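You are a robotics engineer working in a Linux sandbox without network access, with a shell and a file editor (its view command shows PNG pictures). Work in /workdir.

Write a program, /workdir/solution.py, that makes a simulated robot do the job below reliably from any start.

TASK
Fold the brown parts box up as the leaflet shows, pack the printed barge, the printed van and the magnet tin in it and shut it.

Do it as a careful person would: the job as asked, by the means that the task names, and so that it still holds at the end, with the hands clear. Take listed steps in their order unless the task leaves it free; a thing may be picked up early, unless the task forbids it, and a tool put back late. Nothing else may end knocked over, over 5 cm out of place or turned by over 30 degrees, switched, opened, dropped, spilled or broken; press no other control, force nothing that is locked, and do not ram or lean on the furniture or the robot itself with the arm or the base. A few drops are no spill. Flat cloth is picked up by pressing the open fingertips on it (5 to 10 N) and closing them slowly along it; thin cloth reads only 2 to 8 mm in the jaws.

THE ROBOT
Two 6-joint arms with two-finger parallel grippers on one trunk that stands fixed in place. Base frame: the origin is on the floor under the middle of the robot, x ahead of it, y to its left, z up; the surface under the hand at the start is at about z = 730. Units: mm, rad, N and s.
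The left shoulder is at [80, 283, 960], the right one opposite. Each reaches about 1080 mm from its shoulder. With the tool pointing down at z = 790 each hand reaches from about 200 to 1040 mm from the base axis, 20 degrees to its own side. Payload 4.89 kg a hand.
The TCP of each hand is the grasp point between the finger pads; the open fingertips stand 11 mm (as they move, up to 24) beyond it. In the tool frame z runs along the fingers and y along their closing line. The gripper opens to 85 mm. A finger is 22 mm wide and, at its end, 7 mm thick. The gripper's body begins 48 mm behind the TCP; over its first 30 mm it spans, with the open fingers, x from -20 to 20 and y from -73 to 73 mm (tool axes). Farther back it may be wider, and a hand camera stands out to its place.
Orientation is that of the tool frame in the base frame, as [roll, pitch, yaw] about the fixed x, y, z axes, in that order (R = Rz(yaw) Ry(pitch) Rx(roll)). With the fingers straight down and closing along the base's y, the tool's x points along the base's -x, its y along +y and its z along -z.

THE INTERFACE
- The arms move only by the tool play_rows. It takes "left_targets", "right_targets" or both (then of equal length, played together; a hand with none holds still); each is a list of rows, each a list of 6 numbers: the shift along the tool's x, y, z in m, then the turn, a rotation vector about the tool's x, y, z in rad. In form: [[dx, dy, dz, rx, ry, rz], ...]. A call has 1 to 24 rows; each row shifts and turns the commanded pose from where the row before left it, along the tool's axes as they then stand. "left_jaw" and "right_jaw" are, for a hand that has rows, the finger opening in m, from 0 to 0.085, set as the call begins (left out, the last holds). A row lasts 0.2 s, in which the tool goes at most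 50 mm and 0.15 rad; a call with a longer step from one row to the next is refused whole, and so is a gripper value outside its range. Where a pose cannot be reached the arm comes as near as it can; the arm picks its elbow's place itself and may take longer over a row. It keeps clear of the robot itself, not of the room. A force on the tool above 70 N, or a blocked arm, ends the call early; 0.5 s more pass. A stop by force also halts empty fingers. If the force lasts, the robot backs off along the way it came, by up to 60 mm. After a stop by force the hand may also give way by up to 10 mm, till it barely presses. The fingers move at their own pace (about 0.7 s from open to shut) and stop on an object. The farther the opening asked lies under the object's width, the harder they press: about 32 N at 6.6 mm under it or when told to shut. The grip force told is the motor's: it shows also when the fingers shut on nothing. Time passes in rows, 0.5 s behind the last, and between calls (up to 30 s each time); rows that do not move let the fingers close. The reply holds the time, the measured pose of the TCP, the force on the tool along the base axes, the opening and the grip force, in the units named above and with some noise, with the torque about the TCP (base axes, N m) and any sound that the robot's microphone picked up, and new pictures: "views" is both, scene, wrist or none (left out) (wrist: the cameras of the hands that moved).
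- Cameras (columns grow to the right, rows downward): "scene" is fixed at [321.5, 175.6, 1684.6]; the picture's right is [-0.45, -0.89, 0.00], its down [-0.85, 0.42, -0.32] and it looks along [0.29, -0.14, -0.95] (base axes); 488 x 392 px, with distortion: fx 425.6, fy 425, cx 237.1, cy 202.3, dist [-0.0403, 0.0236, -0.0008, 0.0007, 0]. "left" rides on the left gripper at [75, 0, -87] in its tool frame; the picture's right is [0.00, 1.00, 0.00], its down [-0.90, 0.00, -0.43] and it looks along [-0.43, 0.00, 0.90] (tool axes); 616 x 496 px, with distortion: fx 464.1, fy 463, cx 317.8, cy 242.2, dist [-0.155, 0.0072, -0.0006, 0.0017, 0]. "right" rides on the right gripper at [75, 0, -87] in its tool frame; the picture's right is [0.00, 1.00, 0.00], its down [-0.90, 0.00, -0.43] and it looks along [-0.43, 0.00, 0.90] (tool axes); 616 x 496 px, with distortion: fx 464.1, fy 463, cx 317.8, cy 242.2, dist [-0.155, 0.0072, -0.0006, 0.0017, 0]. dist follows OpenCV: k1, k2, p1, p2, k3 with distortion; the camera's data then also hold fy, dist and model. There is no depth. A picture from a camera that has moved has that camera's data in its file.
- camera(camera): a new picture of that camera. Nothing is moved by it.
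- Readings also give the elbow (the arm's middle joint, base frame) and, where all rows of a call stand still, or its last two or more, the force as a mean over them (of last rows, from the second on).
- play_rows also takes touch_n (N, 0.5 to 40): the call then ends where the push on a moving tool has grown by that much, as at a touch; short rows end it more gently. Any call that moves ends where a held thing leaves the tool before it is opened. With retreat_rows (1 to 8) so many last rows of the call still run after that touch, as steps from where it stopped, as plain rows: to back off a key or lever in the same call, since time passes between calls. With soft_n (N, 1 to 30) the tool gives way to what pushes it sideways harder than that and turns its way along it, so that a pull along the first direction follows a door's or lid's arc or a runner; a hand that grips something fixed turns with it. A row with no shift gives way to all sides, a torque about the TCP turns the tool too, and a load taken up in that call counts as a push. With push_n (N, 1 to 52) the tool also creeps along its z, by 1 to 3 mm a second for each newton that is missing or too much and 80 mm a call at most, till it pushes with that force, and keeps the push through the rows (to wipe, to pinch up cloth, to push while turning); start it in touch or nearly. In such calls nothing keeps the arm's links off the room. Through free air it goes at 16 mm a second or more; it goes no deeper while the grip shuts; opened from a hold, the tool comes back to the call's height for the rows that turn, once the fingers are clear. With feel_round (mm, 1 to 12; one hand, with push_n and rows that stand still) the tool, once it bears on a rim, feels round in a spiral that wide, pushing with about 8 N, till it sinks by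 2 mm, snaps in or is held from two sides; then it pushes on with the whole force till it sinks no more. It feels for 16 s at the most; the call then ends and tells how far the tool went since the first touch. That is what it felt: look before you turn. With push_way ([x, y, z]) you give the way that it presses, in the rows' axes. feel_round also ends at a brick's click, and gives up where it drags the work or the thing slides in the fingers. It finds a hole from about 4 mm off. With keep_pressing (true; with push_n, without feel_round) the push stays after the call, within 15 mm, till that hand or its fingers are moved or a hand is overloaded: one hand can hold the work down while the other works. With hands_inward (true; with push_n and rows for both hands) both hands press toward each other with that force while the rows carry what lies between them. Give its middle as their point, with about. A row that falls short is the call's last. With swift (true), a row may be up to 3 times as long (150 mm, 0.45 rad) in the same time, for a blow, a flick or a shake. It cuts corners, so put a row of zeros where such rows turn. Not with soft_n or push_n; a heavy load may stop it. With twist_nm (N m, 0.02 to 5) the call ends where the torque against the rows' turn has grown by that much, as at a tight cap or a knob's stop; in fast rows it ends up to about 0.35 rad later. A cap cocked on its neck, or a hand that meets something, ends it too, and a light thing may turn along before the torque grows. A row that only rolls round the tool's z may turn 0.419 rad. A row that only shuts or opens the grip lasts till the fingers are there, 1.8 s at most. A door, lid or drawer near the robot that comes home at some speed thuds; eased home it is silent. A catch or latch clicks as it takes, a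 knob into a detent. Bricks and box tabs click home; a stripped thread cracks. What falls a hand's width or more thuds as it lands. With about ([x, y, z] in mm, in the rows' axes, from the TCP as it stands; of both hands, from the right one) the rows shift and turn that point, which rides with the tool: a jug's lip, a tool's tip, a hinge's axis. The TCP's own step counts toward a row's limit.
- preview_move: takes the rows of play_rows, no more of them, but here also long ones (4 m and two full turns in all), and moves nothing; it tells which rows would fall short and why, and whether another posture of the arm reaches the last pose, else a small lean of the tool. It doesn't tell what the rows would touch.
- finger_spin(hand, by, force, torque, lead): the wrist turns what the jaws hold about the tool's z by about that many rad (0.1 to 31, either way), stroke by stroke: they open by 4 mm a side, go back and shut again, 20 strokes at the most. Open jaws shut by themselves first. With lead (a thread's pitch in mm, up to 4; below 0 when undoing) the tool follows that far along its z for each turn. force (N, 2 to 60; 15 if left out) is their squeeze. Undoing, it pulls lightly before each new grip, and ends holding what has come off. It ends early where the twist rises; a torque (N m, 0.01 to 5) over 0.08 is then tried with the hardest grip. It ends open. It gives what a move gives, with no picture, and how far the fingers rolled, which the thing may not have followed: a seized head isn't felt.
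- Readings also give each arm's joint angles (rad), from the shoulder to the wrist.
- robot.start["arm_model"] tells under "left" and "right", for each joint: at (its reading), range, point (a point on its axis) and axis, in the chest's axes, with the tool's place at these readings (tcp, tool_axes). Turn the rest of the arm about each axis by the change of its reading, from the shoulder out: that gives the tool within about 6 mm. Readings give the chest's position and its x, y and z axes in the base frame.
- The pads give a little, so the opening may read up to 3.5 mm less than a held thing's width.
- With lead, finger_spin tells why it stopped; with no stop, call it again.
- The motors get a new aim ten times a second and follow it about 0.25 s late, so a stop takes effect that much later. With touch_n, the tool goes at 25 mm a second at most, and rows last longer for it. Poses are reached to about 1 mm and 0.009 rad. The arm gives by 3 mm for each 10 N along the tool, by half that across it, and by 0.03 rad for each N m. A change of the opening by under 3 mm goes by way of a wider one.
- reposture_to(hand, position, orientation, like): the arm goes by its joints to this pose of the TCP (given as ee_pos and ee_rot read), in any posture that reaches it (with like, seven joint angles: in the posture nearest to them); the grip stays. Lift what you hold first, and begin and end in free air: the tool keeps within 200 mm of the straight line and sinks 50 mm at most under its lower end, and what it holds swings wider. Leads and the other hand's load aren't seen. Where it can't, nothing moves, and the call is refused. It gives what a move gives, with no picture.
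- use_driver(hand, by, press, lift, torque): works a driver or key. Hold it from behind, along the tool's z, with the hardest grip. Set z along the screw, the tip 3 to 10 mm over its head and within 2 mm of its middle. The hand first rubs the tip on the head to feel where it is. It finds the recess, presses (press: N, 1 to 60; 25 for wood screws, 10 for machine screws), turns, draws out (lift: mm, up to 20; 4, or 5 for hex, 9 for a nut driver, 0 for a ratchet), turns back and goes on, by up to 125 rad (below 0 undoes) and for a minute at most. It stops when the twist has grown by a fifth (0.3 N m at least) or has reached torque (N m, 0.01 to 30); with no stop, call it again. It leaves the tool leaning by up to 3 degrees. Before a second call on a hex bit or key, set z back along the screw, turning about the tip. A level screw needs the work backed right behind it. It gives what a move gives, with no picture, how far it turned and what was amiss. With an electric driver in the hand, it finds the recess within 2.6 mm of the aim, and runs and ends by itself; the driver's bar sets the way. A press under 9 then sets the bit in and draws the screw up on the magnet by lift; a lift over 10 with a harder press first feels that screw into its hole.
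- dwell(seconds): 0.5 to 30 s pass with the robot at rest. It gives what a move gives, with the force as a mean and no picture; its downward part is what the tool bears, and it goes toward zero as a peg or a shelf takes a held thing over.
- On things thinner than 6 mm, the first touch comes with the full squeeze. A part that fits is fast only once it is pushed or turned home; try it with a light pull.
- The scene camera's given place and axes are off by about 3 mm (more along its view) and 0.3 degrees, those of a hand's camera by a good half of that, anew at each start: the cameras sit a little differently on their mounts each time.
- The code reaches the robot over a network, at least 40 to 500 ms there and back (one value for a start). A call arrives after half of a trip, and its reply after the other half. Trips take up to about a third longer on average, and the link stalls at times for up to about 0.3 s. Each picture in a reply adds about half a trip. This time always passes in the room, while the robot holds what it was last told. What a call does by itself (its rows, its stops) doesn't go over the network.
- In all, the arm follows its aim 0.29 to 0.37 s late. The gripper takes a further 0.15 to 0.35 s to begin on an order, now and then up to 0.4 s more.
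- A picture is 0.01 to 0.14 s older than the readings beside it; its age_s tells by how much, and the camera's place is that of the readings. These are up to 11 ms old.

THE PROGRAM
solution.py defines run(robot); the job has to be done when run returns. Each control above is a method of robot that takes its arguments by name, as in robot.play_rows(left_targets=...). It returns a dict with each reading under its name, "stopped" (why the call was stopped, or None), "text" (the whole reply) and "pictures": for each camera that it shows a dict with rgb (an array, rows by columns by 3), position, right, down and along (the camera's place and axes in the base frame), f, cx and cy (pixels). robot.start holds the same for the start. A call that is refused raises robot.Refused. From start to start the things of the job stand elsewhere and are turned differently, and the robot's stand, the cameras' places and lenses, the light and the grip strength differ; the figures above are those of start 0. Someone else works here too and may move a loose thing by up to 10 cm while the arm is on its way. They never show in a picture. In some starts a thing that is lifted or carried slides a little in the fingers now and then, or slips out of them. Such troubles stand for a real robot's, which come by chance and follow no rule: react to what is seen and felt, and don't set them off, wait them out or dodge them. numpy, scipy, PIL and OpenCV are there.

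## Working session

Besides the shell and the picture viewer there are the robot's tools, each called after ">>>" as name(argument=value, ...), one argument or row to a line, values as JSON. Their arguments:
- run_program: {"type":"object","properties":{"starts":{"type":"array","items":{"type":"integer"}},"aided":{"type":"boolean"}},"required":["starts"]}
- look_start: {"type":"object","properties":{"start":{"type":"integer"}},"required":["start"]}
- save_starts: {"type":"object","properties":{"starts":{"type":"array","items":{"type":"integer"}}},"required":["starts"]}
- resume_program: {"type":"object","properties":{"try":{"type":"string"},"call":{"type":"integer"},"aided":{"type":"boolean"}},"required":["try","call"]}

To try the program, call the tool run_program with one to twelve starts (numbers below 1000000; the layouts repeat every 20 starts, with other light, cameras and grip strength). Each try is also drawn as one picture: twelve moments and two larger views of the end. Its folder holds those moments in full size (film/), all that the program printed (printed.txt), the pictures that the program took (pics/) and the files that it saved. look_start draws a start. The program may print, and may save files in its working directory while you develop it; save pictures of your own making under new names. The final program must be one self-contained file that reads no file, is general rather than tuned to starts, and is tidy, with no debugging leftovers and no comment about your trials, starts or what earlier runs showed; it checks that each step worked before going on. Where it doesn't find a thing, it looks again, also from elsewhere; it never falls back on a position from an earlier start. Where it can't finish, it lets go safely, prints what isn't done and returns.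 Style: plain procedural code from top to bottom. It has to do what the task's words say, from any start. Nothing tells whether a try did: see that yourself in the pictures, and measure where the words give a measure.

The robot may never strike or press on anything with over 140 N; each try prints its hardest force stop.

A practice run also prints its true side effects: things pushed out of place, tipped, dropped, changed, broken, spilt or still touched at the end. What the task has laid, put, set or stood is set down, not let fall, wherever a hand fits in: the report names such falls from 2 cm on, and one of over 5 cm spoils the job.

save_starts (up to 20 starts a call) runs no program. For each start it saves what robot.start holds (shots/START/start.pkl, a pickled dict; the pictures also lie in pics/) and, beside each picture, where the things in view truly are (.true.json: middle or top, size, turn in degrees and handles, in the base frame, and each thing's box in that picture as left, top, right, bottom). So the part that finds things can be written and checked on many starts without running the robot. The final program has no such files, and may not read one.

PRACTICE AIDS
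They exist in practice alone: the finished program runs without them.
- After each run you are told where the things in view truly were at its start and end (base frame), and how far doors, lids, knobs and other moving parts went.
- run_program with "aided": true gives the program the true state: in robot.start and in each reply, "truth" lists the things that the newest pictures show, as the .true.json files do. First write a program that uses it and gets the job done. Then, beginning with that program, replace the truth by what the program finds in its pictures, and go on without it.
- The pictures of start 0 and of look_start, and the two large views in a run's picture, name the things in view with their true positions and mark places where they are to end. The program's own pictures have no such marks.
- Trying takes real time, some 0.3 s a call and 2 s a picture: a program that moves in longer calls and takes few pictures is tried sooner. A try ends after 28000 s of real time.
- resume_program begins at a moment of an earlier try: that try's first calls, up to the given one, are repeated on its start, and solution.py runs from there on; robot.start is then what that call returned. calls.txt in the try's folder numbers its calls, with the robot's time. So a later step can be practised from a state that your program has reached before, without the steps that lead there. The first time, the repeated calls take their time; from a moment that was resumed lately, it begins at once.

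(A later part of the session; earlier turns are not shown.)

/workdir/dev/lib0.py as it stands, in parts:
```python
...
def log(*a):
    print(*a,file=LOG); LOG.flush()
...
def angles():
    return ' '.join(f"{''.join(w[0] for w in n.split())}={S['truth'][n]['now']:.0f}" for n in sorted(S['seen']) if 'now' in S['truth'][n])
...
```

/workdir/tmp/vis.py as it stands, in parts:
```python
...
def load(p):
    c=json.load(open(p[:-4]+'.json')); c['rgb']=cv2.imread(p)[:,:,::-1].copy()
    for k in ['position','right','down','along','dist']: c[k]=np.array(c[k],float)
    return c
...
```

View /workdir/tmp/a.png

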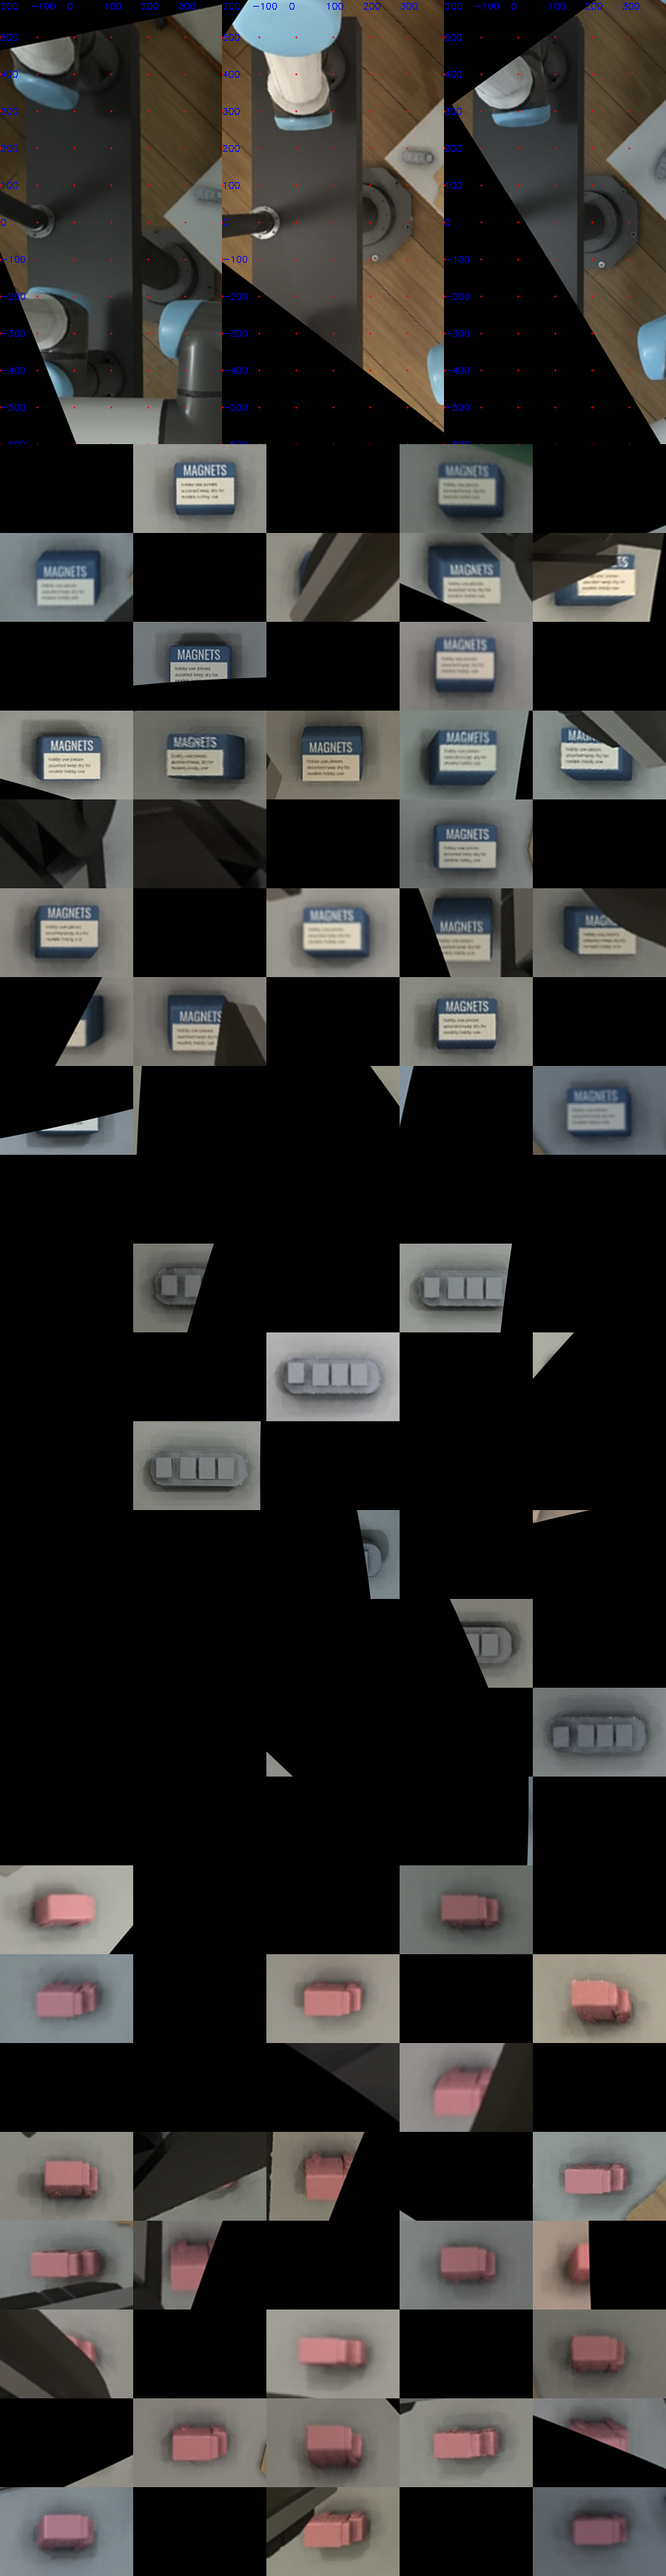

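```bash
mkdir -p /workdir/src; cd /workdir
cat > src/p1_base.py <<'E'
"""Fold the parts box, pack the barge, the van and the tin in it, and shut it.

Lengths are in mm, forces in N and angles in degrees.  A pose is a 4 x 4 matrix.  The box
frame lies on the table under the middle of the box's floor, x to its right, y toward its lid.
"""
from types import SimpleNamespace

import cv2
import numpy as np
from scipy.spatial import cKDTree
from scipy.spatial.transform import Rotation

HANDS = {'left': 1, 'right': -1}
OTHER = {'left': 'right', 'right': 'left'}
UP = np.array([0.0, 0.0, 1.0])
FRONT, BACK = (0, -1), (0, 1)
CARD = 3.0

# Each item: its length, width and height, then its middle and the heading of its length in the
# box, and whether the jaws close along its length.
ITEMS = {
    'van': ((48, 24, 19), (27, -16), 0, False),
    'barge': ((86, 31, 18), (-40, 4), 90, False),
    'tin': ((54, 40, 17), (27, 26), 0, True),
}


def both_halves(points):
    """An outline that is symmetric in x, from its right half."""
    return points + [(-x, y) for x, y in points[::-1]]


# Each panel of the flat blank: its parent, a point of its crease, the way out from it, its outline.
PANELS = {
    'floor': (None, None, None, both_halves([(81.5, -61.5), (81.5, 61.5)])),
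    'front wall': ('floor', (0, -61.5), FRONT, both_halves([(83, -106.5), (83, -61.5)])),
    'wall top': ('front wall', (0, -106.5), FRONT, both_halves([(78.5, -113.2), (78.5, -106.5)])),
    'inner wall': ('wall top', (0, -113.2), FRONT, both_halves(
        [(27, -156), (27, -159), (62, -159), (62, -156), (76, -156), (76, -113.2)])),
    'back wall': ('floor', (0, 61.5), BACK, both_halves([(83, 61.5), (83, 106.5)])),
    'lid': ('back wall', (0, 106.5), BACK, both_halves([(77, 106.5), (77, 219.6)])),
    'flap': ('lid', (0, 219.6), BACK, both_halves([(72, 219.6), (72, 240), (60, 257)])),
}
for _name, _sign in (('right', 1), ('left', -1)):
    for _panel, _parent, (_x, _y), (_dx, _dy), _outline in (
        ('side', 'floor', (81.5, 0), (1, 0), [(81.5, -58.5), (126.5, -58.5), (126.5, 58.5), (81.5, 58.5)]),
        ('front ear', _name + ' side', (104, -58.5), FRONT,
         [(84.5, -58.5), (84.5, -116), (115, -116), (124.5, -96), (124.5, -58.5)]),
        ('back ear', _name + ' side', (104, 58.5), BACK,
         [(84.5, 58.5), (84.5, 110.5), (115, 110.5), (124.5, 91), (124.5, 58.5)]),
        ('wing', 'lid', (77, 176), (1, 0),
         [(77, 113), (93, 119), (102, 131), (114.5, 153), (114.5, 199), (77, 213)]),
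    ):
        PANELS[f'{_name} {_panel}'] = (
            _parent, (_sign * _x, _y), (_sign * _dx, _dy), [(_sign * x, y) for x, y in _outline])

state = SimpleNamespace()


class Trouble(Exception):
    """A step could not be done."""


# ------------------------------------------------------------------------------------ geometry

def unit(vector):
    vector = np.asarray(vector, float)
    return vector / np.linalg.norm(vector, axis=-1, keepdims=True)


def heading(angle):
    return np.array([np.cos(np.radians(angle)), np.sin(np.radians(angle))])


def bearing(vector):
    return np.degrees(np.arctan2(vector[1], vector[0]))


def wrapped(angle, period=360):
    return (angle + period / 2) % period - period / 2


def level(xy, z=0.0):
    return np.array([xy[0], xy[1], z], float)


def pose(position, axes):
    matrix = np.eye(4)
    matrix[:3, :3], matrix[:3, 3] = axes, position
    return matrix


def shifted(poses, offset):
    return pose(offset, np.eye(3)) @ poses


def carried(frame, points):
    return np.asarray(points, float) @ frame[:3, :3].T + frame[:3, 3]


def table_frame(place):
    """The frame on the table at a place (x, y, heading)."""
    cos, sin = heading(place[2])
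    return pose(level(place, state.table), [[cos, -sin, 0], [sin, cos, 0], [0, 0, 1]])


def tool_axes(out, lean=0.0):
    """Fingers down, the camera toward `out`, and the wrist leaning that way."""
    out = unit(level(out))
    cos, sin = heading(lean)
    x, z = out * cos - UP * sin, -out * sin - UP * cos
    return np.column_stack([x, np.cross(z, x), z])


def tip_depth(opening):
    """How far the fingertips stand beyond the TCP."""
    return np.sqrt(57.15 ** 2 - (opening / 2 - 4.9) ** 2) - 32.9


def box_faces(folds):
    """Both faces of every panel in the box frame, for the given crease angles."""
    frames, faces = {}, {}
    for name, (parent, crease, out, outline) in PANELS.items():
        frames[name] = frames.get(parent, np.eye(4))
        if folds.get(name):
            turn = cv2.Rodrigues(np.array([out[1], -out[0], 0]) * np.radians(folds[name]))[0]
            pivot = level(crease, CARD / 2)
            frames[name] = frames[name] @ pose(pivot - turn @ pivot, turn)
        corners = [(x, y, z) for z in (0, CARD) for x, y in outline]
        faces[name] = carried(frames[name], corners).reshape(2, -1, 3)
    return faces


E
cat > src/p2_arm.py <<'E'
# ----------------------------------------------------------------------------------- arm model

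def arm_joints(hand, poses):
    """The arm's joint points for each tool pose, and how many mm it is from the end of its reach."""
    side = HANDS[hand]
    base = np.array([60.0, 420.0 * side, 960.0])
    along = poses[:, :3, 2]
    wrist = poses[:, :3, 3] - 242 * along
    offset = wrist - base
    radius = np.hypot(offset[:, 0], offset[:, 1])
    pan = np.arctan2(offset[:, 1], offset[:, 0]) + side * np.arcsin(np.minimum(134 / radius, 1))
    ahead = np.column_stack([np.cos(pan), np.sin(pan), 0 * pan])
    inward = side * np.cross(ahead, UP)
    link = side * unit(np.cross(inward, along))
    bend = wrist - 100 * link
    forward, upward = ((bend - base) * ahead).sum(1), bend[:, 2] - base[2]
    span = np.hypot(forward, upward)
    rise = np.arctan2(upward, forward) + np.arccos(
        np.clip((425 ** 2 + span ** 2 - 392 ** 2) / (850 * span), -1, 1))
    elbow = base + 425 * (ahead * np.cos(rise)[:, None] + UP * np.sin(rise)[:, None])
    spin = np.degrees(np.arctan2((link * poses[:, :3, 1]).sum(1), -(link * poses[:, :3, 0]).sum(1)))
    spare = np.min([800 - span, span - 170, radius - 190, 4 * (172 - abs(spin))], axis=0)
    return SimpleNamespace(base=base, inward=inward, elbow=elbow, bend=bend, wrist=wrist, link=link,
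                           spin=spin, spare=spare)


def arm_spheres(hand, poses, opening=0.0):
    """Spheres that cover the gripper closely and the arm's links with some room to spare."""
    finger = opening / 2
    gripper = [(0, 0, -60, 34), (0, 0, -100, 40), (0, 0, -140, 42), (78, 0, -94, 28), (-38, 0, -99, 24)]
    for side in (1, -1):
        gripper += [(0, side * (finger + 3), tip_depth(opening) - 11, 12), (0, side * (finger + 5), -8, 14),
                    (0, side * (14 + 0.9 * finger), -28, 19), (0, side * (42 + finger / 5), -58, 22)]
    gripper = np.array(gripper, float)
    centres = [np.einsum('nij,kj->nki', poses[:, :3, :3], gripper[:, :3]) + poses[:, None, :3, 3]]
    radii = [gripper[:, 3]]
    arm = arm_joints(hand, poses)
    along, inward = poses[:, :3, 2], arm.inward
    for start, end, count, radius in (
        (arm.wrist + 55 * along, arm.wrist - 20 * along, 3, 52),
        (arm.wrist - 50 * arm.link, arm.bend - 10 * arm.link, 2, 52),
        (arm.bend - 45 * inward, arm.bend - 145 * inward, 3, 52),
        (arm.bend - 127 * inward, arm.elbow + 7 * inward, 8, 52),
        (arm.elbow + 20 * inward, arm.elbow + 150 * inward, 3, 70),
        (arm.elbow + 138 * inward, arm.base + 138 * inward, 6, 68),
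    ):
        centres.append(np.linspace(start, end, count, axis=1))
        radii.append(np.full(count, radius))
    return np.concatenate(centres, 1), np.concatenate(radii), arm.spare


def clearance(hand, poses, opening=0.0, obstacles=(), other=None):
    """For each pose, the arm's least distance from its limits, the obstacles and the other arm."""
    centres, radii, least = arm_spheres(hand, np.reshape(poses, (-1, 4, 4)), opening)
    beyond_bar = np.maximum(centres[..., [0, 2]] - [160, 800], 0)
    least = np.minimum(least, (np.linalg.norm(beyond_bar, axis=-1) - radii).min(1))
    for tree in obstacles:
        least = np.minimum(least, (tree.query(centres, distance_upper_bound=130)[0] - radii).min(1))
    if other is not None:
        gaps = np.linalg.norm(centres[:, :, None] - other[0][0], axis=-1) - radii[:, None] - other[1]
        least = np.minimum(least, gaps.min((1, 2)))
    return least


def measured(hand):
    turn = Rotation.from_euler('xyz', state.reading[hand + '_ee_rot'])
    return pose(state.reading[hand + '_ee_pos'], turn.as_matrix())


def spheres_now(hand):
    return arm_spheres(hand, measured(hand)[None], np.clip(state.reading[hand + '_opening'], 0, 85))


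E
cat > src/p3_vision.py <<'E'
# -------------------------------------------------------------------------------------- vision

def top_view(picture, middle, half, scale, height=0.0):
    """The picture laid on a level plane: a square of the table with `scale` pixels a mm."""
    camera = np.array(picture['position'], float)
    axes = np.array([picture['right'], picture['down'], picture['along']], float)
    lens = np.array([[picture['f'], 0, picture['cx']], [0, picture['fy'], picture['cy']], [0, 0, 1]])
    size = int(2 * half * scale)
    corner = np.array(middle[:2], float) - half
    plane = state.table + height
    to_ray = axes @ np.column_stack([[1 / scale, 0, 0], [0, 1 / scale, 0], level(corner, plane) - camera])
    columns, rows = np.meshgrid(np.arange(size), np.arange(size))
    rays = np.dstack([columns, rows, np.ones_like(rows)]) @ to_ray.T
    u, v = cv2.initUndistortRectifyMap(lens, np.array(picture['dist'], float), np.linalg.inv(to_ray),
                                       np.eye(3), (size, size), cv2.CV_32FC1)
    rgb = np.asarray(picture['rgb'], np.float32)
    seen = (np.hypot(rays[..., 0], rays[..., 1]) < 1.15 * rays[..., 2]) & (u > 2) & (v > 2)
    seen &= (u < rgb.shape[1] - 3) & (v < rgb.shape[0] - 3)
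    rays = unit(rays).astype(np.float32)
    for centre, radius in picture['arms']:
        toward = (axes @ (centre - camera)).astype(np.float32)
        if toward[2] > radius:
            seen &= rays @ toward < np.sqrt(toward @ toward - radius ** 2)
    logs = np.log(cv2.remap(cv2.GaussianBlur(rgb, (0, 0), 0.7), u, v, cv2.INTER_LINEAR) + 4)
    return SimpleNamespace(camera=camera, corner=corner, scale=scale, plane=plane, seen=seen,
                           light=logs.mean(2), tint=logs[..., :2] - logs[..., 1:])


def view_pixels(view, points):
    """Where points in space show in a top view."""
    stretch = (view.camera[2] - view.plane) / np.maximum(view.camera[2] - points[..., 2:], 20)
    return (view.camera[:2] + (points[..., :2] - view.camera[:2]) * stretch - view.corner) * view.scale


def disc(radius):
    size = 2 * int(round(radius)) + 1
    return cv2.getStructuringElement(cv2.MORPH_ELLIPSE, (size, size))


def distance_from(mask):
    return cv2.distanceTransform(np.uint8(~mask), cv2.DIST_L2, 5)


def grown(mask, radius):
    return distance_from(mask) <= radius if radius >= 0 else distance_from(~mask) > -radius


def silhouette(view, place, folds):
    mask = np.zeros(view.seen.shape, np.uint8)
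    frame = table_frame(place)
    for faces in box_faces(folds).values():
        for face in view_pixels(view, carried(frame, faces)):
            cv2.fillPoly(mask, [np.int32(np.round(face * 16))], 1, cv2.LINE_8, 4)
    return mask.astype(bool)


def search_box(picture, middle, half):
    """Rough places of the box: the best match of its outline, either way round."""
    view = top_view(picture, middle, half + 290, 0.25)
    warmth = view.tint.sum(2)
    warmth = np.clip(warmth - np.percentile(warmth[view.seen], 25), 0.15, 0.5)
    warmth[~view.seen] = 0.3
    expected = middle if state.box is None else state.box
    stencil = SimpleNamespace(**vars(view))
    stencil.corner, stencil.seen = np.array(expected[:2]) - 290, np.zeros((145, 145), bool)
    matches = []
    for angle in range(0, 360, 5):
        inside = silhouette(stencil, (*expected[:2], angle), state.folds)
        rim, ring = inside & ~grown(inside, -7), grown(inside, 5) & ~inside
        template = 0.7 * rim / rim.sum() + 0.3 * inside / inside.sum() - ring / ring.sum()
        _, score, _, at = cv2.minMaxLoc(cv2.matchTemplate(warmth, np.float32(template), cv2.TM_CCORR))
        matches.append((score, *(view.corner + 290 + np.array(at) / view.scale), angle))
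    best = max(matches)
    turned = max(match for match in matches if abs(wrapped(match[3] - best[3])) > 150)
    return np.array(best[1:]), np.array(turned[1:])


def colours(view, inside):
    """The tints of the card and of the table round it, and the table's brightness."""
    core = grown(inside, -6 * view.scale) & view.seen
    ring = grown(inside, 45 * view.scale) & ~grown(inside, 8 * view.scale) & view.seen
    if min(core.sum(), ring.sum()) < 2000 * view.scale ** 2:
        return None
    warmth = view.tint.sum(2)
    ring &= warmth <= np.percentile(warmth[ring], 70)
    return SimpleNamespace(card=np.median(view.tint[core], 0), table=np.median(view.tint[ring], 0),
                           light=np.median(view.light[ring]))


def card_evidence(view, colour):
    """+1 where the view shows card, -1 where it shows the table, 0 where it shows neither."""
    contrast = colour.card - colour.table
    relative = view.tint - colour.table
    share = relative @ contrast / (contrast @ contrast)
    aside = abs(relative @ unit([-contrast[1], contrast[0]]))
    known = view.seen & (aside < 0.15) & (view.light > colour.light - 1.3)
    return np.float32(np.clip(3 * (share - 0.5), -1, 1) * known)


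def fit_box(picture, place, folds, loose=()):
    """Fit the box's place and the `loose` creases to its silhouette; tell how well its edge agrees."""
    near = picture['position'][2] < state.table + 700
    view = top_view(picture, carried(table_frame(place), (0, 50, 0)), 270, 1.0 if near else 0.6)
    colour = colours(view, silhouette(view, place, folds))
    if colour is None or (colour.card - colour.table).sum() < 0.2:
        return SimpleNamespace(place=place, folds=folds, agreement=0.0)
    evidence = card_evidence(view, colour)

    def outline(values):
        return silhouette(view, values[:3], {**folds, **dict(zip(loose, values[3:]))})

    values = np.array([*place, *(folds.get(name, 0) for name in loose)], float)
    strides = np.diag([1, 1, 0.35] + [2.5] * len(loose))
    strides[2, :2] = heading(place[2]) * 0.3
    best = evidence[outline(values)].sum()
    for size in (6, 3, 1.5, 0.7, 0.3):
        improved = True
        while improved:
            improved = False
            for stride in np.vstack([strides, -strides]) * size:
                score = evidence[outline(values + stride)].sum()
                if score > best + 2 * size:
                    values, best, improved = values + stride, score, True
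    inside = outline(values)
    within = evidence[grown(inside, -1 * view.scale) & ~grown(inside, -5 * view.scale)]
    beyond = evidence[grown(inside, 5 * view.scale) & ~grown(inside, 1 * view.scale)]
    agreement = (within.sum() - beyond.sum()) / (abs(within).sum() + abs(beyond).sum() + 200)
    return SimpleNamespace(place=values[:3], folds={**folds, **dict(zip(loose, values[3:]))},
                           agreement=agreement, colour=colour)


E
cat > tmp/off.py <<'E'
import sys,glob,pickle,json,time,numpy as np,cv2
np.set_printoptions(suppress=True,precision=1,linewidth=200)
exec(''.join(open(f).read() for f in sorted(glob.glob('/workdir/src/p[0-9]*.py'))))
def start(k):
    s=pickle.load(open(f'/workdir/shots/{k}/start.pkl','rb'))
    state.reading=s; state.table=730.; state.box=None; state.folds={}
    pic=dict(s['pictures']['scene'])
    pic['arms']=[(c,r+4) for h in HANDS for C,R,_ in [spheres_now(h)] for c,r in zip(C[0],R)]
    t=json.load(open(f'/workdir/shots/{k}/pics/000_scene.true.json')); t=t['things'] if isinstance(t,dict) else t
    return pic,{x['name']:x for x in t}
def show(view):
    g=view.light-(view.tint[...,0]-view.tint[...,1])/3
    im=np.clip(np.exp(np.dstack([g-view.tint[...,1],g,g+view.tint[...,0]]))-4,0,255).astype(np.uint8)
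    im[~view.seen]//=3
    return im
def mont(ims,cols,f='/workdir/tmp/a.png'):
    while len(ims)%cols: ims.append(ims[0]*0)
    cv2.imwrite(f,np.vstack([np.hstack(ims[i:i+cols]) for i in range(0,len(ims),cols)]))
E
cat > tmp/t1.py <<'E'
exec(open('/workdir/tmp/off.py').read())
for k in range(20):
    pic,T=start(k); t0=time.time()
    c=search_box(pic,(550,0),550); t1=time.time()
    f=[fit_box(pic,p,{}) for p in c]; b=max(f,key=lambda x:x.agreement)
    tr=T['brown parts box']
    e=[np.linalg.norm(arm_joints(h,measured(h)[None]).elbow[0]+7*arm_joints(h,measured(h)[None]).inward[0]-state.reading[h+'_elbow']) for h in HANDS]
    print(k,b.place[:2]-tr['centre'][:2],'%.1f'%wrapped(b.place[2]-tr['yaw']),['%.2f'%x.agreement for x in f],'%.1f %.1f'%(t1-t0,time.time()-t1),np.round(b.colour.card*100),np.round(b.colour.table*100),np.array(e),arm_joints('left',measured('left')[None]).spin,np.degrees(state.reading['left_joint angles'][6]).round())
E
python3 tmp/t1.py
```

```text
0 [-0.  -1.8] -0.1 ['0.73', '0.24'] 0.2 0.1 [22. 33.] [3. 3.] [3.2 2.8] [8.4] -8.0
1 [-5.3  7.1] 0.8 ['0.82', '0.27'] 0.2 0.1 [14. 32.] [-5.  4.] [3.3 0.7] [-3.4] 3.0
2 [3.3 2.2] -0.0 ['0.63', '0.21'] 0.2 0.1 [21. 33.] [3. 5.] [3.4 4.1] [-5.5] 6.0
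3 [1.9 3.7] 0.8 ['0.81', '0.26'] 0.2 0.1 [21. 36.] [3. 7.] [1.1 1.6] [9.3] -9.0
4 [-1.2  3. ] -0.0 ['0.61', '0.18'] 0.2 0.1 [21. 32.] [2. 3.] [3.9 0.7] [-18.5] 19.0
5 [-6.1 -3.1] 0.4 ['0.69', '0.24'] 0.2 0.1 [21. 35.] [1. 6.] [2.8 4.7] [-3.1] 3.0
6 [-1.7  5.9] -0.1 ['0.77', '0.24'] 0.2 0.1 [20. 35.] [0. 7.] [2.4 2.5] [-11.] 11.0
7 [1.1 1. ] 0.3 ['0.66', '0.17'] 0.2 0.1 [12. 24.] [-8. -4.] [2.2 2.4] [-13.] 13.0
8 [-1.  10.3] 0.1 ['0.72', '0.23'] 0.2 0.1 [19. 35.] [-1.  7.] [1.7 4. ] [-6.6] 7.0
9 [-0.7  1.2] -0.1 ['0.75', '0.24'] 0.2 0.1 [13. 23.] [-6. -5.] [3.  2.5] [0.6] -1.0
10 [-2.   0.1] -0.1 ['0.80', '0.27'] 0.2 0.1 [14. 27.] [-6. -1.] [2.4 2. ] [9.3] -9.0
11 [2.8 5. ] 0.2 ['0.82', '0.24'] 0.2 0.1 [22. 37.] [3. 8.] [3.8 4.1] [8.6] -9.0
12 [-2.1 -3.1] 0.1 ['0.83', '0.24'] 0.2 0.1 [18. 36.] [-1.  6.] [1.8 3.8] [-16.9] 17.0
13 [-9.8  6.3] 0.0 ['0.71', '0.19'] 0.2 0.1 [ 9. 23.] [-10.  -5.] [2.7 1.8] [-10.1] 10.0
14 [ 6.7 -1.4] 0.0 ['0.86', '0.26'] 0.2 0.1 [18. 29.] [-1.  0.] [1.9 1.6] [-5.9] 6.0
15 [ 9.3 -4.4] -0.1 ['0.71', '0.26'] 0.2 0.1 [17. 32.] [-2.  3.] [1.3 2.3] [-30.4] 30.0
16 [-8.1 -0.1] -0.0 ['0.58', '0.20'] 0.2 0.1 [19. 34.] [-1.  6.] [2.  3.3] [-14.] 14.0
17 [ 2.7 -5.7] -0.4 ['0.64', '0.18'] 0.2 0.1 [15. 32.] [-4.  3.] [3.7 1.1] [3.7] -4.0
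18 [  0.8 -10.3] -0.5 ['0.67', '0.25'] 0.2 0.1 [19. 24.] [-0. -3.] [3.  2.6] [4.7] -5.0
19 [1.3 0.2] 0.5 ['0.60', '0.26'] 0.2 0.1 [ 9. 26.] [-11.  -2.] [2.4 2.6] [-4.5] 5.0
```

>>> save_starts(
  starts=[20,21,22,23,24,25,26,27,28,29,30,31,32,33,34,35,36,37,38,39],
)

```text
shots/20: start.pkl, pics/000_scene.true.json, pics/000_right.true.json, pics/000_left.true.json
shots/21: start.pkl, pics/000_scene.true.json, pics/000_right.true.json, pics/000_left.true.json
shots/22: start.pkl, pics/000_scene.true.json, pics/000_right.true.json, pics/000_left.true.json
shots/23: start.pkl, pics/000_scene.true.json, pics/000_right.true.json, pics/000_left.true.json
shots/24: start.pkl, pics/000_scene.true.json, pics/000_right.true.json, pics/000_left.true.json
shots/25: start.pkl, pics/000_scene.true.json, pics/000_right.true.json, pics/000_left.true.json
shots/26: start.pkl, pics/000_scene.true.json, pics/000_right.true.json, pics/000_left.true.json
shots/27: start.pkl, pics/000_scene.true.json, pics/000_right.true.json, pics/000_left.true.json
shots/28: start.pkl, pics/000_scene.true.json, pics/000_right.true.json, pics/000_left.true.json
shots/29: start.pkl, pics/000_scene.true.json, pics/000_right.true.json, pics/000_left.true.json
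shots/30: start.pkl, pics/000_scene.true.json, pics/000_right.true.json, pics/000_left.true.json
shots/31: start.pkl, pics/000_scene.true.json, pics/000_right.true.json, pics/000_left.true.json
shots/32: start.pkl, pics/000_scene.true.json, pics/000_right.true.json, pics/000_left.true.json
shots/33: start.pkl, pics/000_scene.true.json, pics/000_right.true.json, pics/000_left.true.json
shots/34: start.pkl, pics/000_scene.true.json, pics/000_right.true.json, pics/000_left.true.json
shots/35: start.pkl, pics/000_scene.true.json, pics/000_right.true.json, pics/000_left.true.json
shots/36: start.pkl, pics/000_scene.true.json, pics/000_right.true.json, pics/000_left.true.json
shots/37: start.pkl, pics/000_scene.true.json, pics/000_right.true.json, pics/000_left.true.json
shots/38: start.pkl, pics/000_scene.true.json, pics/000_right.true.json, pics/000_left.true.json
shots/39: start.pkl, pics/000_scene.true.json, pics/000_right.true.json, pics/000_left.true.json
```

```bash
cd /workdir; cat > src/p4_map.py <<'E'
def table_parts(picture, colour):
    """Sort the map's cells as this picture shows them: bare table, mat, and pale things."""
    view = top_view(picture, MAP_MIDDLE, MAP_HALF, MAP_SCALE)
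    box = silhouette(view, state.box, state.folds)
    relative = view.tint - colour.table
    grey = (abs(relative).max(2) < 0.11) & (view.light > colour.light - 0.6) & view.seen
    blurred = cv2.GaussianBlur(view.light, (0, 0), 1.0)
    slope = np.hypot(*np.gradient(blurred)) * MAP_SCALE
    smooth = grown(grey & (slope < 0.004), -3 * MAP_SCALE)
    _, labels = cv2.connectedComponents(np.uint8(smooth), connectivity=4)
    counts = np.bincount(labels[grown(box, 30 * MAP_SCALE)])
    bare = grown(smooth & np.isin(labels, np.flatnonzero(counts > 300 * MAP_SCALE ** 2)), 6 * MAP_SCALE)
    mat = grown(grown(view.seen & (relative[..., 0] < -0.25) & (relative[..., 1] > 0), -2), 2)
    pale = view.seen & (abs(relative).max(2) < 0.2) & (view.light > colour.light - 0.35) & ~bare
    return view, bare, mat, pale


E
sed -i 's/^CARD = 3.0/CARD = 3.0\nMAP_MIDDLE, MAP_HALF, MAP_SCALE = (600, -100), 800, 0.4/' src/p1_base.py
cat > tmp/t2.py <<'E'
exec(open('/workdir/tmp/off.py').read())
ims=[]
for k in range(int(sys.argv[1]),int(sys.argv[1])+20):
    pic,T=start(k)
    b=max([fit_box(pic,p,{}) for p in search_box(pic,(550,0),550)],key=lambda x:x.agreement); state.box=b.place
    v,bare,mat,pale=table_parts(pic,b.colour)
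    im=show(v); o=im.copy(); o[bare]=(255,0,0); o[mat]=(0,255,0); o[pale]=(0,0,255)
    im=cv2.addWeighted(im,.65,o,.35,0)
    im=im.transpose(1,0,2)[::-1,::-1][90:-90,30:-90]
    ims.append(cv2.putText(cv2.resize(im,None,fx=.72,fy=.72,interpolation=cv2.INTER_AREA),str(k),(3,18),0,.6,(0,255,255),2))
mont(ims,5)
E
python3 tmp/t2.py 20
```

```text
(no output)
```

View /workdir/tmp/a.png

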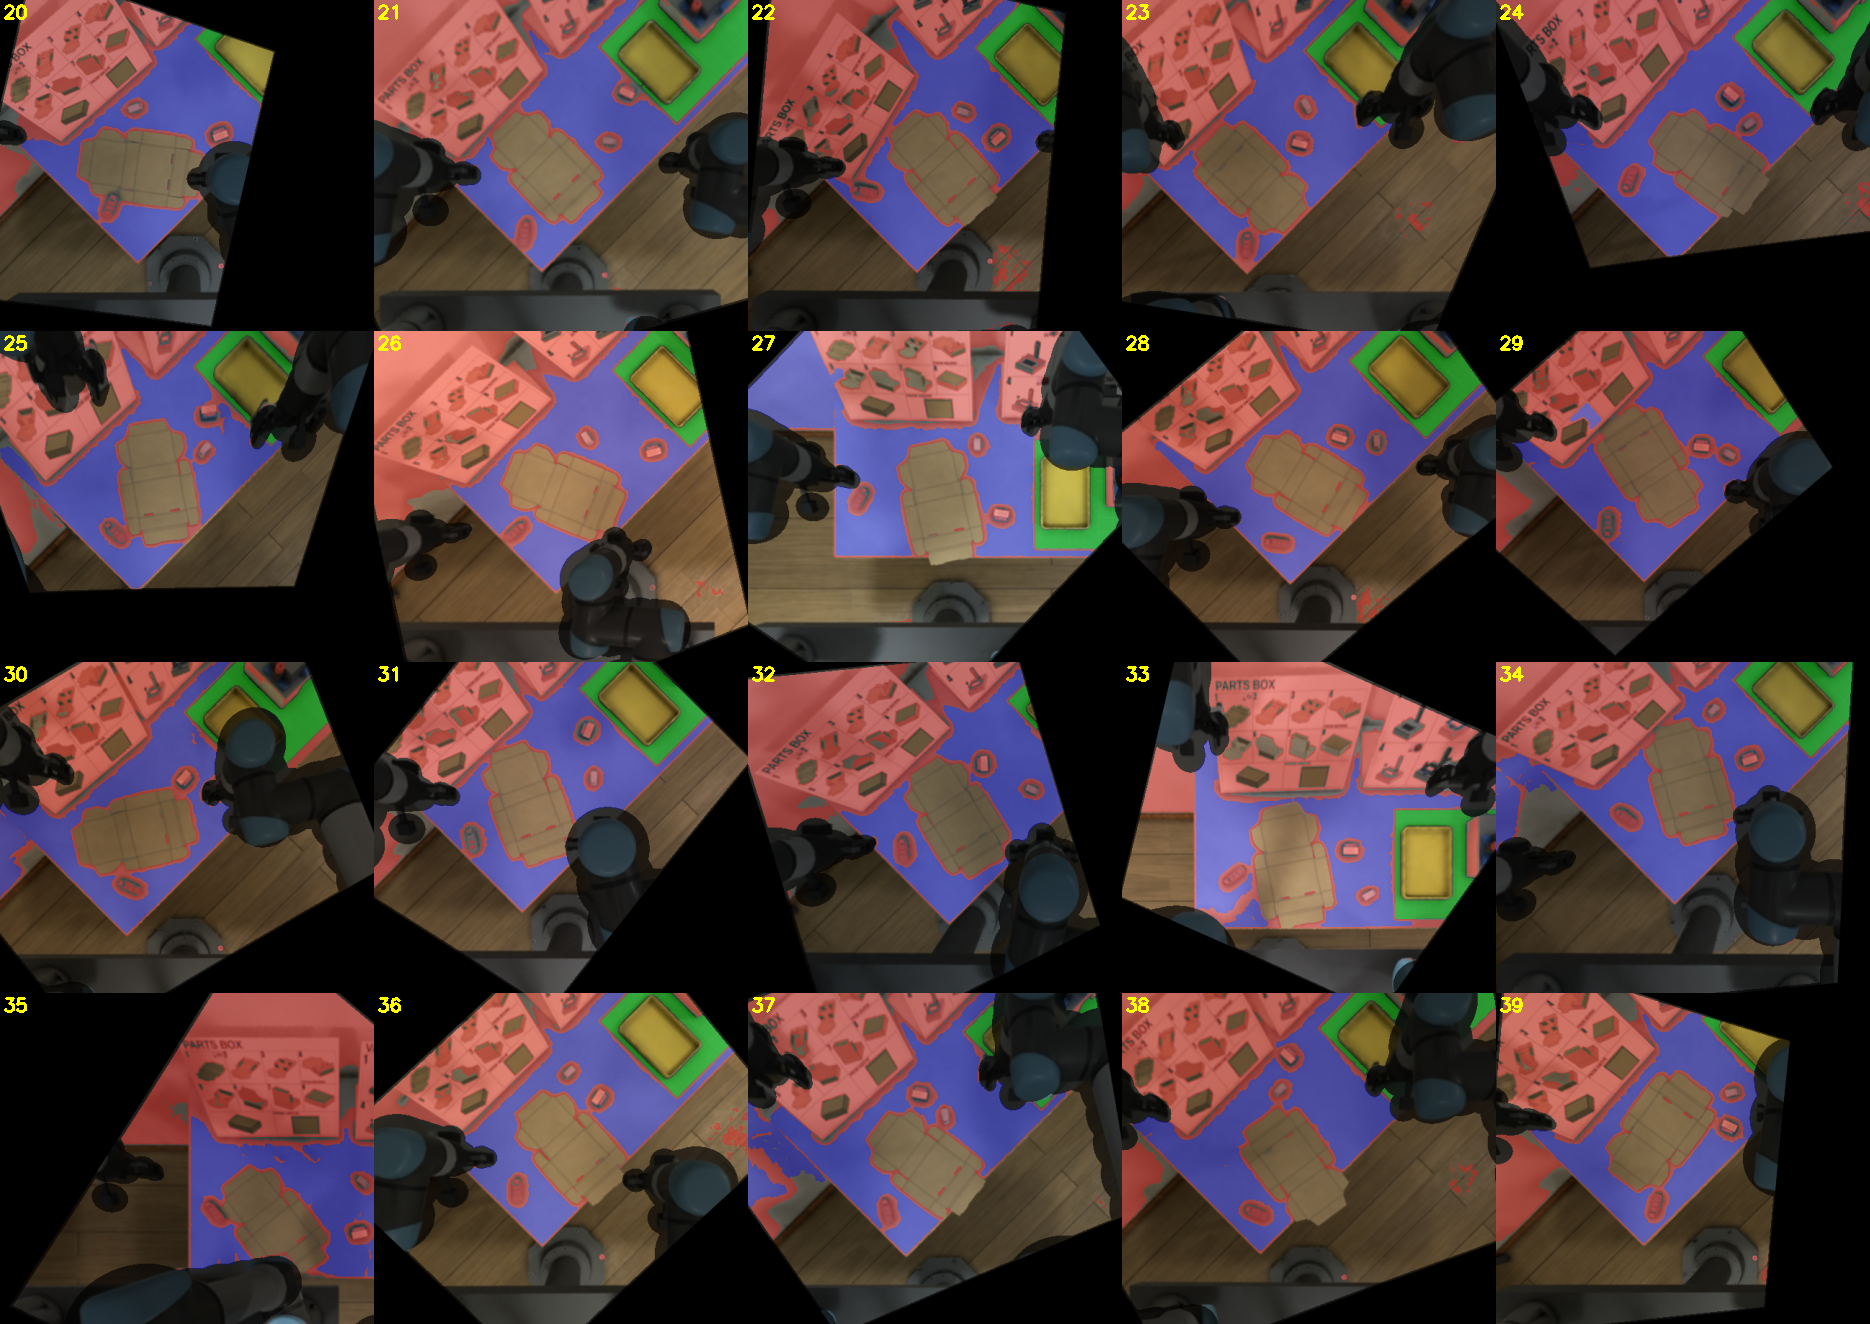

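```bash
cd /workdir; cat > src/p4_map.py <<'E'
def closed(mask, radius):
    return grown(grown(mask, radius), -radius)


def opened(mask, radius):
    return grown(grown(mask, -radius), radius)


def part_with(mask, seed, least):
    """The connected parts of a mask that share at least so many cells with the seed."""
    _, labels = cv2.connectedComponents(np.uint8(mask), connectivity=4)
    return mask & np.isin(labels, np.flatnonzero(np.bincount(labels[seed], minlength=1) >= least))


def slope(view, blur):
    """The change of brightness for each mm."""
    return np.hypot(*np.gradient(cv2.GaussianBlur(view.light, (0, 0), blur * view.scale))) * view.scale


def add_to_map(picture):
    """Note where this picture shows bare table, the green mat and printed leaflets."""
    colour = state.colours[picture['name']]
    view = top_view(picture, MAP_MIDDLE, MAP_HALF, CELL)
    box = silhouette(view, state.box, state.folds)
    tint, light, change = view.tint - colour.table, view.light - colour.light, slope(view, 2.5)
    plain = view.seen & (abs(tint).max(2) < 0.11) & (light > -0.6) & (change < 0.004)
    bare = grown(part_with(grown(plain, -3 * CELL), grown(box, 30 * CELL), 300 * CELL ** 2), 6 * CELL)
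    pale = view.seen & (abs(tint).max(2) < 0.2) & (light > -0.35) & ~bare
    printed = (change > 0.012) & grown(opened(pale, 8 * CELL), 8 * CELL) & ~grown(box, 15 * CELL)
    leaflet = opened(closed(printed, 45 * CELL) & ~opened(bare, 10 * CELL), 48 * CELL)
    state.bare |= bare
    state.covered |= grown(box, 8 * CELL)
    state.leaflets |= grown(leaflet, 20 * CELL) & ~bare & ~box
    state.mat |= opened(view.seen & (tint[..., 0] < -0.25) & (tint[..., 1] > 0), 8 * CELL)


def finish_map():
    """Work out where the table bears the box, and a cloud of points over all that stands on it."""
    hull = np.zeros(state.bare.shape, np.uint8)
    cv2.fillConvexPoly(hull, cv2.convexHull(cv2.findNonZero(np.uint8(state.bare))), 1)
    mat = closed(state.mat, 120 * CELL)
    taken = mat | (state.leaflets & ~state.bare)
    support = closed(state.bare | state.covered, 50 * CELL) & (hull > 0) & ~taken
    state.support = part_with(opened(support, 25 * CELL), state.covered, 1)
    state.room = distance_from(~state.support) / CELL
    state.gap = distance_from(taken) / CELL
    beyond = distance_from(part_with(opened(support, 110 * CELL), state.covered, 1)) / CELL
    height = np.where(mat, np.where(beyond < 230, 40, 200), 0.0)
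    height = np.where(state.leaflets & (beyond < 330), np.minimum(1.4 * beyond, 270), height)
    rows, columns = np.nonzero(height[::4, ::4] > 0)
    xy = np.column_stack([columns, rows]) * 4 / CELL + np.subtract(MAP_MIDDLE, MAP_HALF)
    state.scenery = cKDTree(np.column_stack([xy, state.table + height[::4, ::4][rows, columns]]))


def on_map(layer, points):
    cells = np.round((np.asarray(points)[..., :2] - np.subtract(MAP_MIDDLE, MAP_HALF)) * CELL).astype(int)
    cells = np.clip(cells, 0, len(layer) - 1)
    return layer[cells[..., 1], cells[..., 0]]


def item_evidence(view, colour):
    """For each item, how much each pixel looks like it, from 0 to 1."""
    tint, mm = view.tint - colour.table, view.scale
    red, yellow = tint[..., 0], tint[..., 1]
    lit = view.seen & (view.light > colour.light - 1.4)
    pink = lit & (red > 0.2) & (yellow < 0.4 * red)
    blue = closed(lit & (red + yellow < -0.3) & (yellow < -0.12), 16 * mm)
    grey = lit & (abs(tint).max(2) < 0.14) & ~grown(opened(pink | blue, 4 * mm), 14 * mm)
    fine = cv2.GaussianBlur(view.light, (0, 0), 1.0 * mm) - cv2.GaussianBlur(view.light, (0, 0), 4.0 * mm)
    relief = cv2.GaussianBlur(abs(fine), (0, 0), 2.0 * mm) * grown(grey, -4 * mm)
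    return {'van': pink, 'tin': blue, 'barge': np.clip(relief / 0.02, 0, 1)}


def find_items(picture, middle, half, scale):
    """The best match for each item on the table in this picture: its place and its score."""
    view = top_view(picture, middle, half, scale, height=11)
    reach = int(65 * scale)
    xs, ys = np.meshgrid(*[np.arange(-reach, reach + 1) / scale] * 2)
    cells = np.dstack(np.meshgrid(*[np.arange(len(view.seen))] * 2)) / scale + view.corner
    possible = on_map(grown(state.support, 15 * CELL), cells) & view.seen
    found = {}
    for name, evidence in item_evidence(view, state.colours[picture['name']]).items():
        length, width, _ = ITEMS[name][0]
        matches = []
        for angle in range(0, 180, 3):
            cos, sin = heading(angle)
            outside = np.maximum(abs(xs * cos + ys * sin) - length / 2, abs(ys * cos - xs * sin) - width / 2)
            inside = np.clip(0.5 - outside / 4, 0, 1)
            ring = np.clip(1 - abs(outside - 11) / 9, 0, 1)
            scores = cv2.filter2D(np.float32(evidence), -1, inside / inside.sum() - ring / ring.sum())
            _, score, _, at = cv2.minMaxLoc(scores * possible)
            matches.append((score, *(view.corner + np.array(at) / scale), angle))
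        found[name] = np.array(max(matches)[1:]), max(matches)[0]
    return found


E
sed -i 's/^MAP_MIDDLE.*/MAP_MIDDLE, MAP_HALF = (600, -100), 800\nCELL = 0.4  # map cells to the mm/' src/p1_base.py
cat >> tmp/off.py <<'E'
def setup(k):
    pic,T=start(k); pic['name']='scene'
    b=max([fit_box(pic,p,{}) for p in search_box(pic,(550,0),550)],key=lambda x:x.agreement)
    tr=T['brown parts box']; off=np.array(tr['centre'][:2])-b.place[:2]
    pic['position']=np.array(pic['position'])+level(off); state.box=b.place+level(off); state.colours={'scene':b.colour}
    for n in ('bare','covered','leaflets','mat'): setattr(state,n,np.zeros((640,640),bool))
    add_to_map(pic); finish_map()
    return pic,T
NAMES={'van':'printed van','tin':'magnet tin','barge':'printed barge'}
E
cat > tmp/t2.py <<'E'
exec(open('/workdir/tmp/off.py').read())
ims=[]
for k in range(int(sys.argv[1]),int(sys.argv[1])+20):
    pic,T=setup(k)
    v=top_view(pic,MAP_MIDDLE,MAP_HALF,CELL)
    im=show(v); o=im.copy(); o[state.support]=(255,0,0); o[state.mat]=(0,255,0); o[state.leaflets]=(0,0,255)
    im=cv2.addWeighted(im,.65,o,.35,0)
    t0=time.time(); F=find_items(pic,state.box,560,0.5); s=''
    for n,(p,sc) in F.items():
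        tr=T.get(NAMES[n]); cv2.circle(im,tuple(np.int32((p[:2]-v.corner)*CELL)),15,(0,255,255),1)
        s+=' %s %.2f '%(n,sc)+('(%.0f,%.0f)'%(np.linalg.norm(p[:2]-tr['centre'][:2]),wrapped(p[2]-tr['yaw'],180)) if tr else 'hidden')
    print(k,s,'%.1fs'%(time.time()-t0))
    im=im.transpose(1,0,2)[::-1,::-1][90:-90,30:-90]
    ims.append(cv2.putText(cv2.resize(im,None,fx=.6,fy=.6,interpolation=cv2.INTER_AREA),str(k),(3,18),0,.6,(0,255,255),2))
mont(ims,5)
E
python3 tmp/t2.py 20
```

```text
20  van 0.97 (2,-2) tin 0.11 (13,-29) barge 0.58 (3,3) 2.3s
21  van 0.94 (2,1) tin 0.00 (235,79) barge 0.60 (398,-37) 2.0s
22  van 0.97 (1,-1) tin 0.07 (12,29) barge 0.51 (540,-41) 1.9s
23  van 0.98 (3,-5) tin 0.02 (5,14) barge 0.52 (388,-48) 2.0s
24  van 0.96 (2,-1) tin 0.33 (6,-10) barge 0.52 (471,81) 1.9s
25  van 0.98 (3,2) tin 0.47 (11,-20) barge 0.48 (6,-5) 1.9s
26  van 0.97 (3,3) tin 0.06 (12,34) barge 0.56 (541,-42) 1.9s
27  van 0.95 (2,0) tin 0.20 (10,30) barge 0.66 (495,-72) 2.3s
28  van 0.98 (1,-1) tin 0.06 (6,17) barge 0.60 (20,4) 1.9s
29  van 0.98 (3,0) tin 0.06 (12,-36) barge 0.65 (357,52) 1.9s
30  van 0.00 (20,-44) tin 0.25 (13,-32) barge 0.61 (415,69) 1.9s
31  van 0.96 (0,1) tin 0.07 (13,-26) barge 0.56 (550,-26) 2.1s
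32  van 0.97 (1,0) tin 0.07 (12,-23) barge 0.56 (19,6) 1.9s
33  van 0.94 (1,0) tin 0.07 (14,-29) barge 0.52 (425,55) 1.9s
34  van 0.97 (3,2) tin 0.06 (6,-19) barge 0.61 (457,41) 1.9s
35  van 0.98 (1,-4) tin 0.05 (4,-12) barge 0.55 (504,63) 1.9s
36  van 0.97 (4,4) tin 0.08 (11,35) barge 0.58 (424,-56) 2.0s
37  van 0.96 (4,-1) tin 0.07 (9,71) barge 0.55 (463,36) 2.0s
38  van 0.97 (5,5) tin 0.06 (46,44) barge 0.51 (548,-55) 3.1s
39  van 0.98 (2,-1) tin 0.20 (13,31) barge 0.60 (381,-80) 2.6s
```

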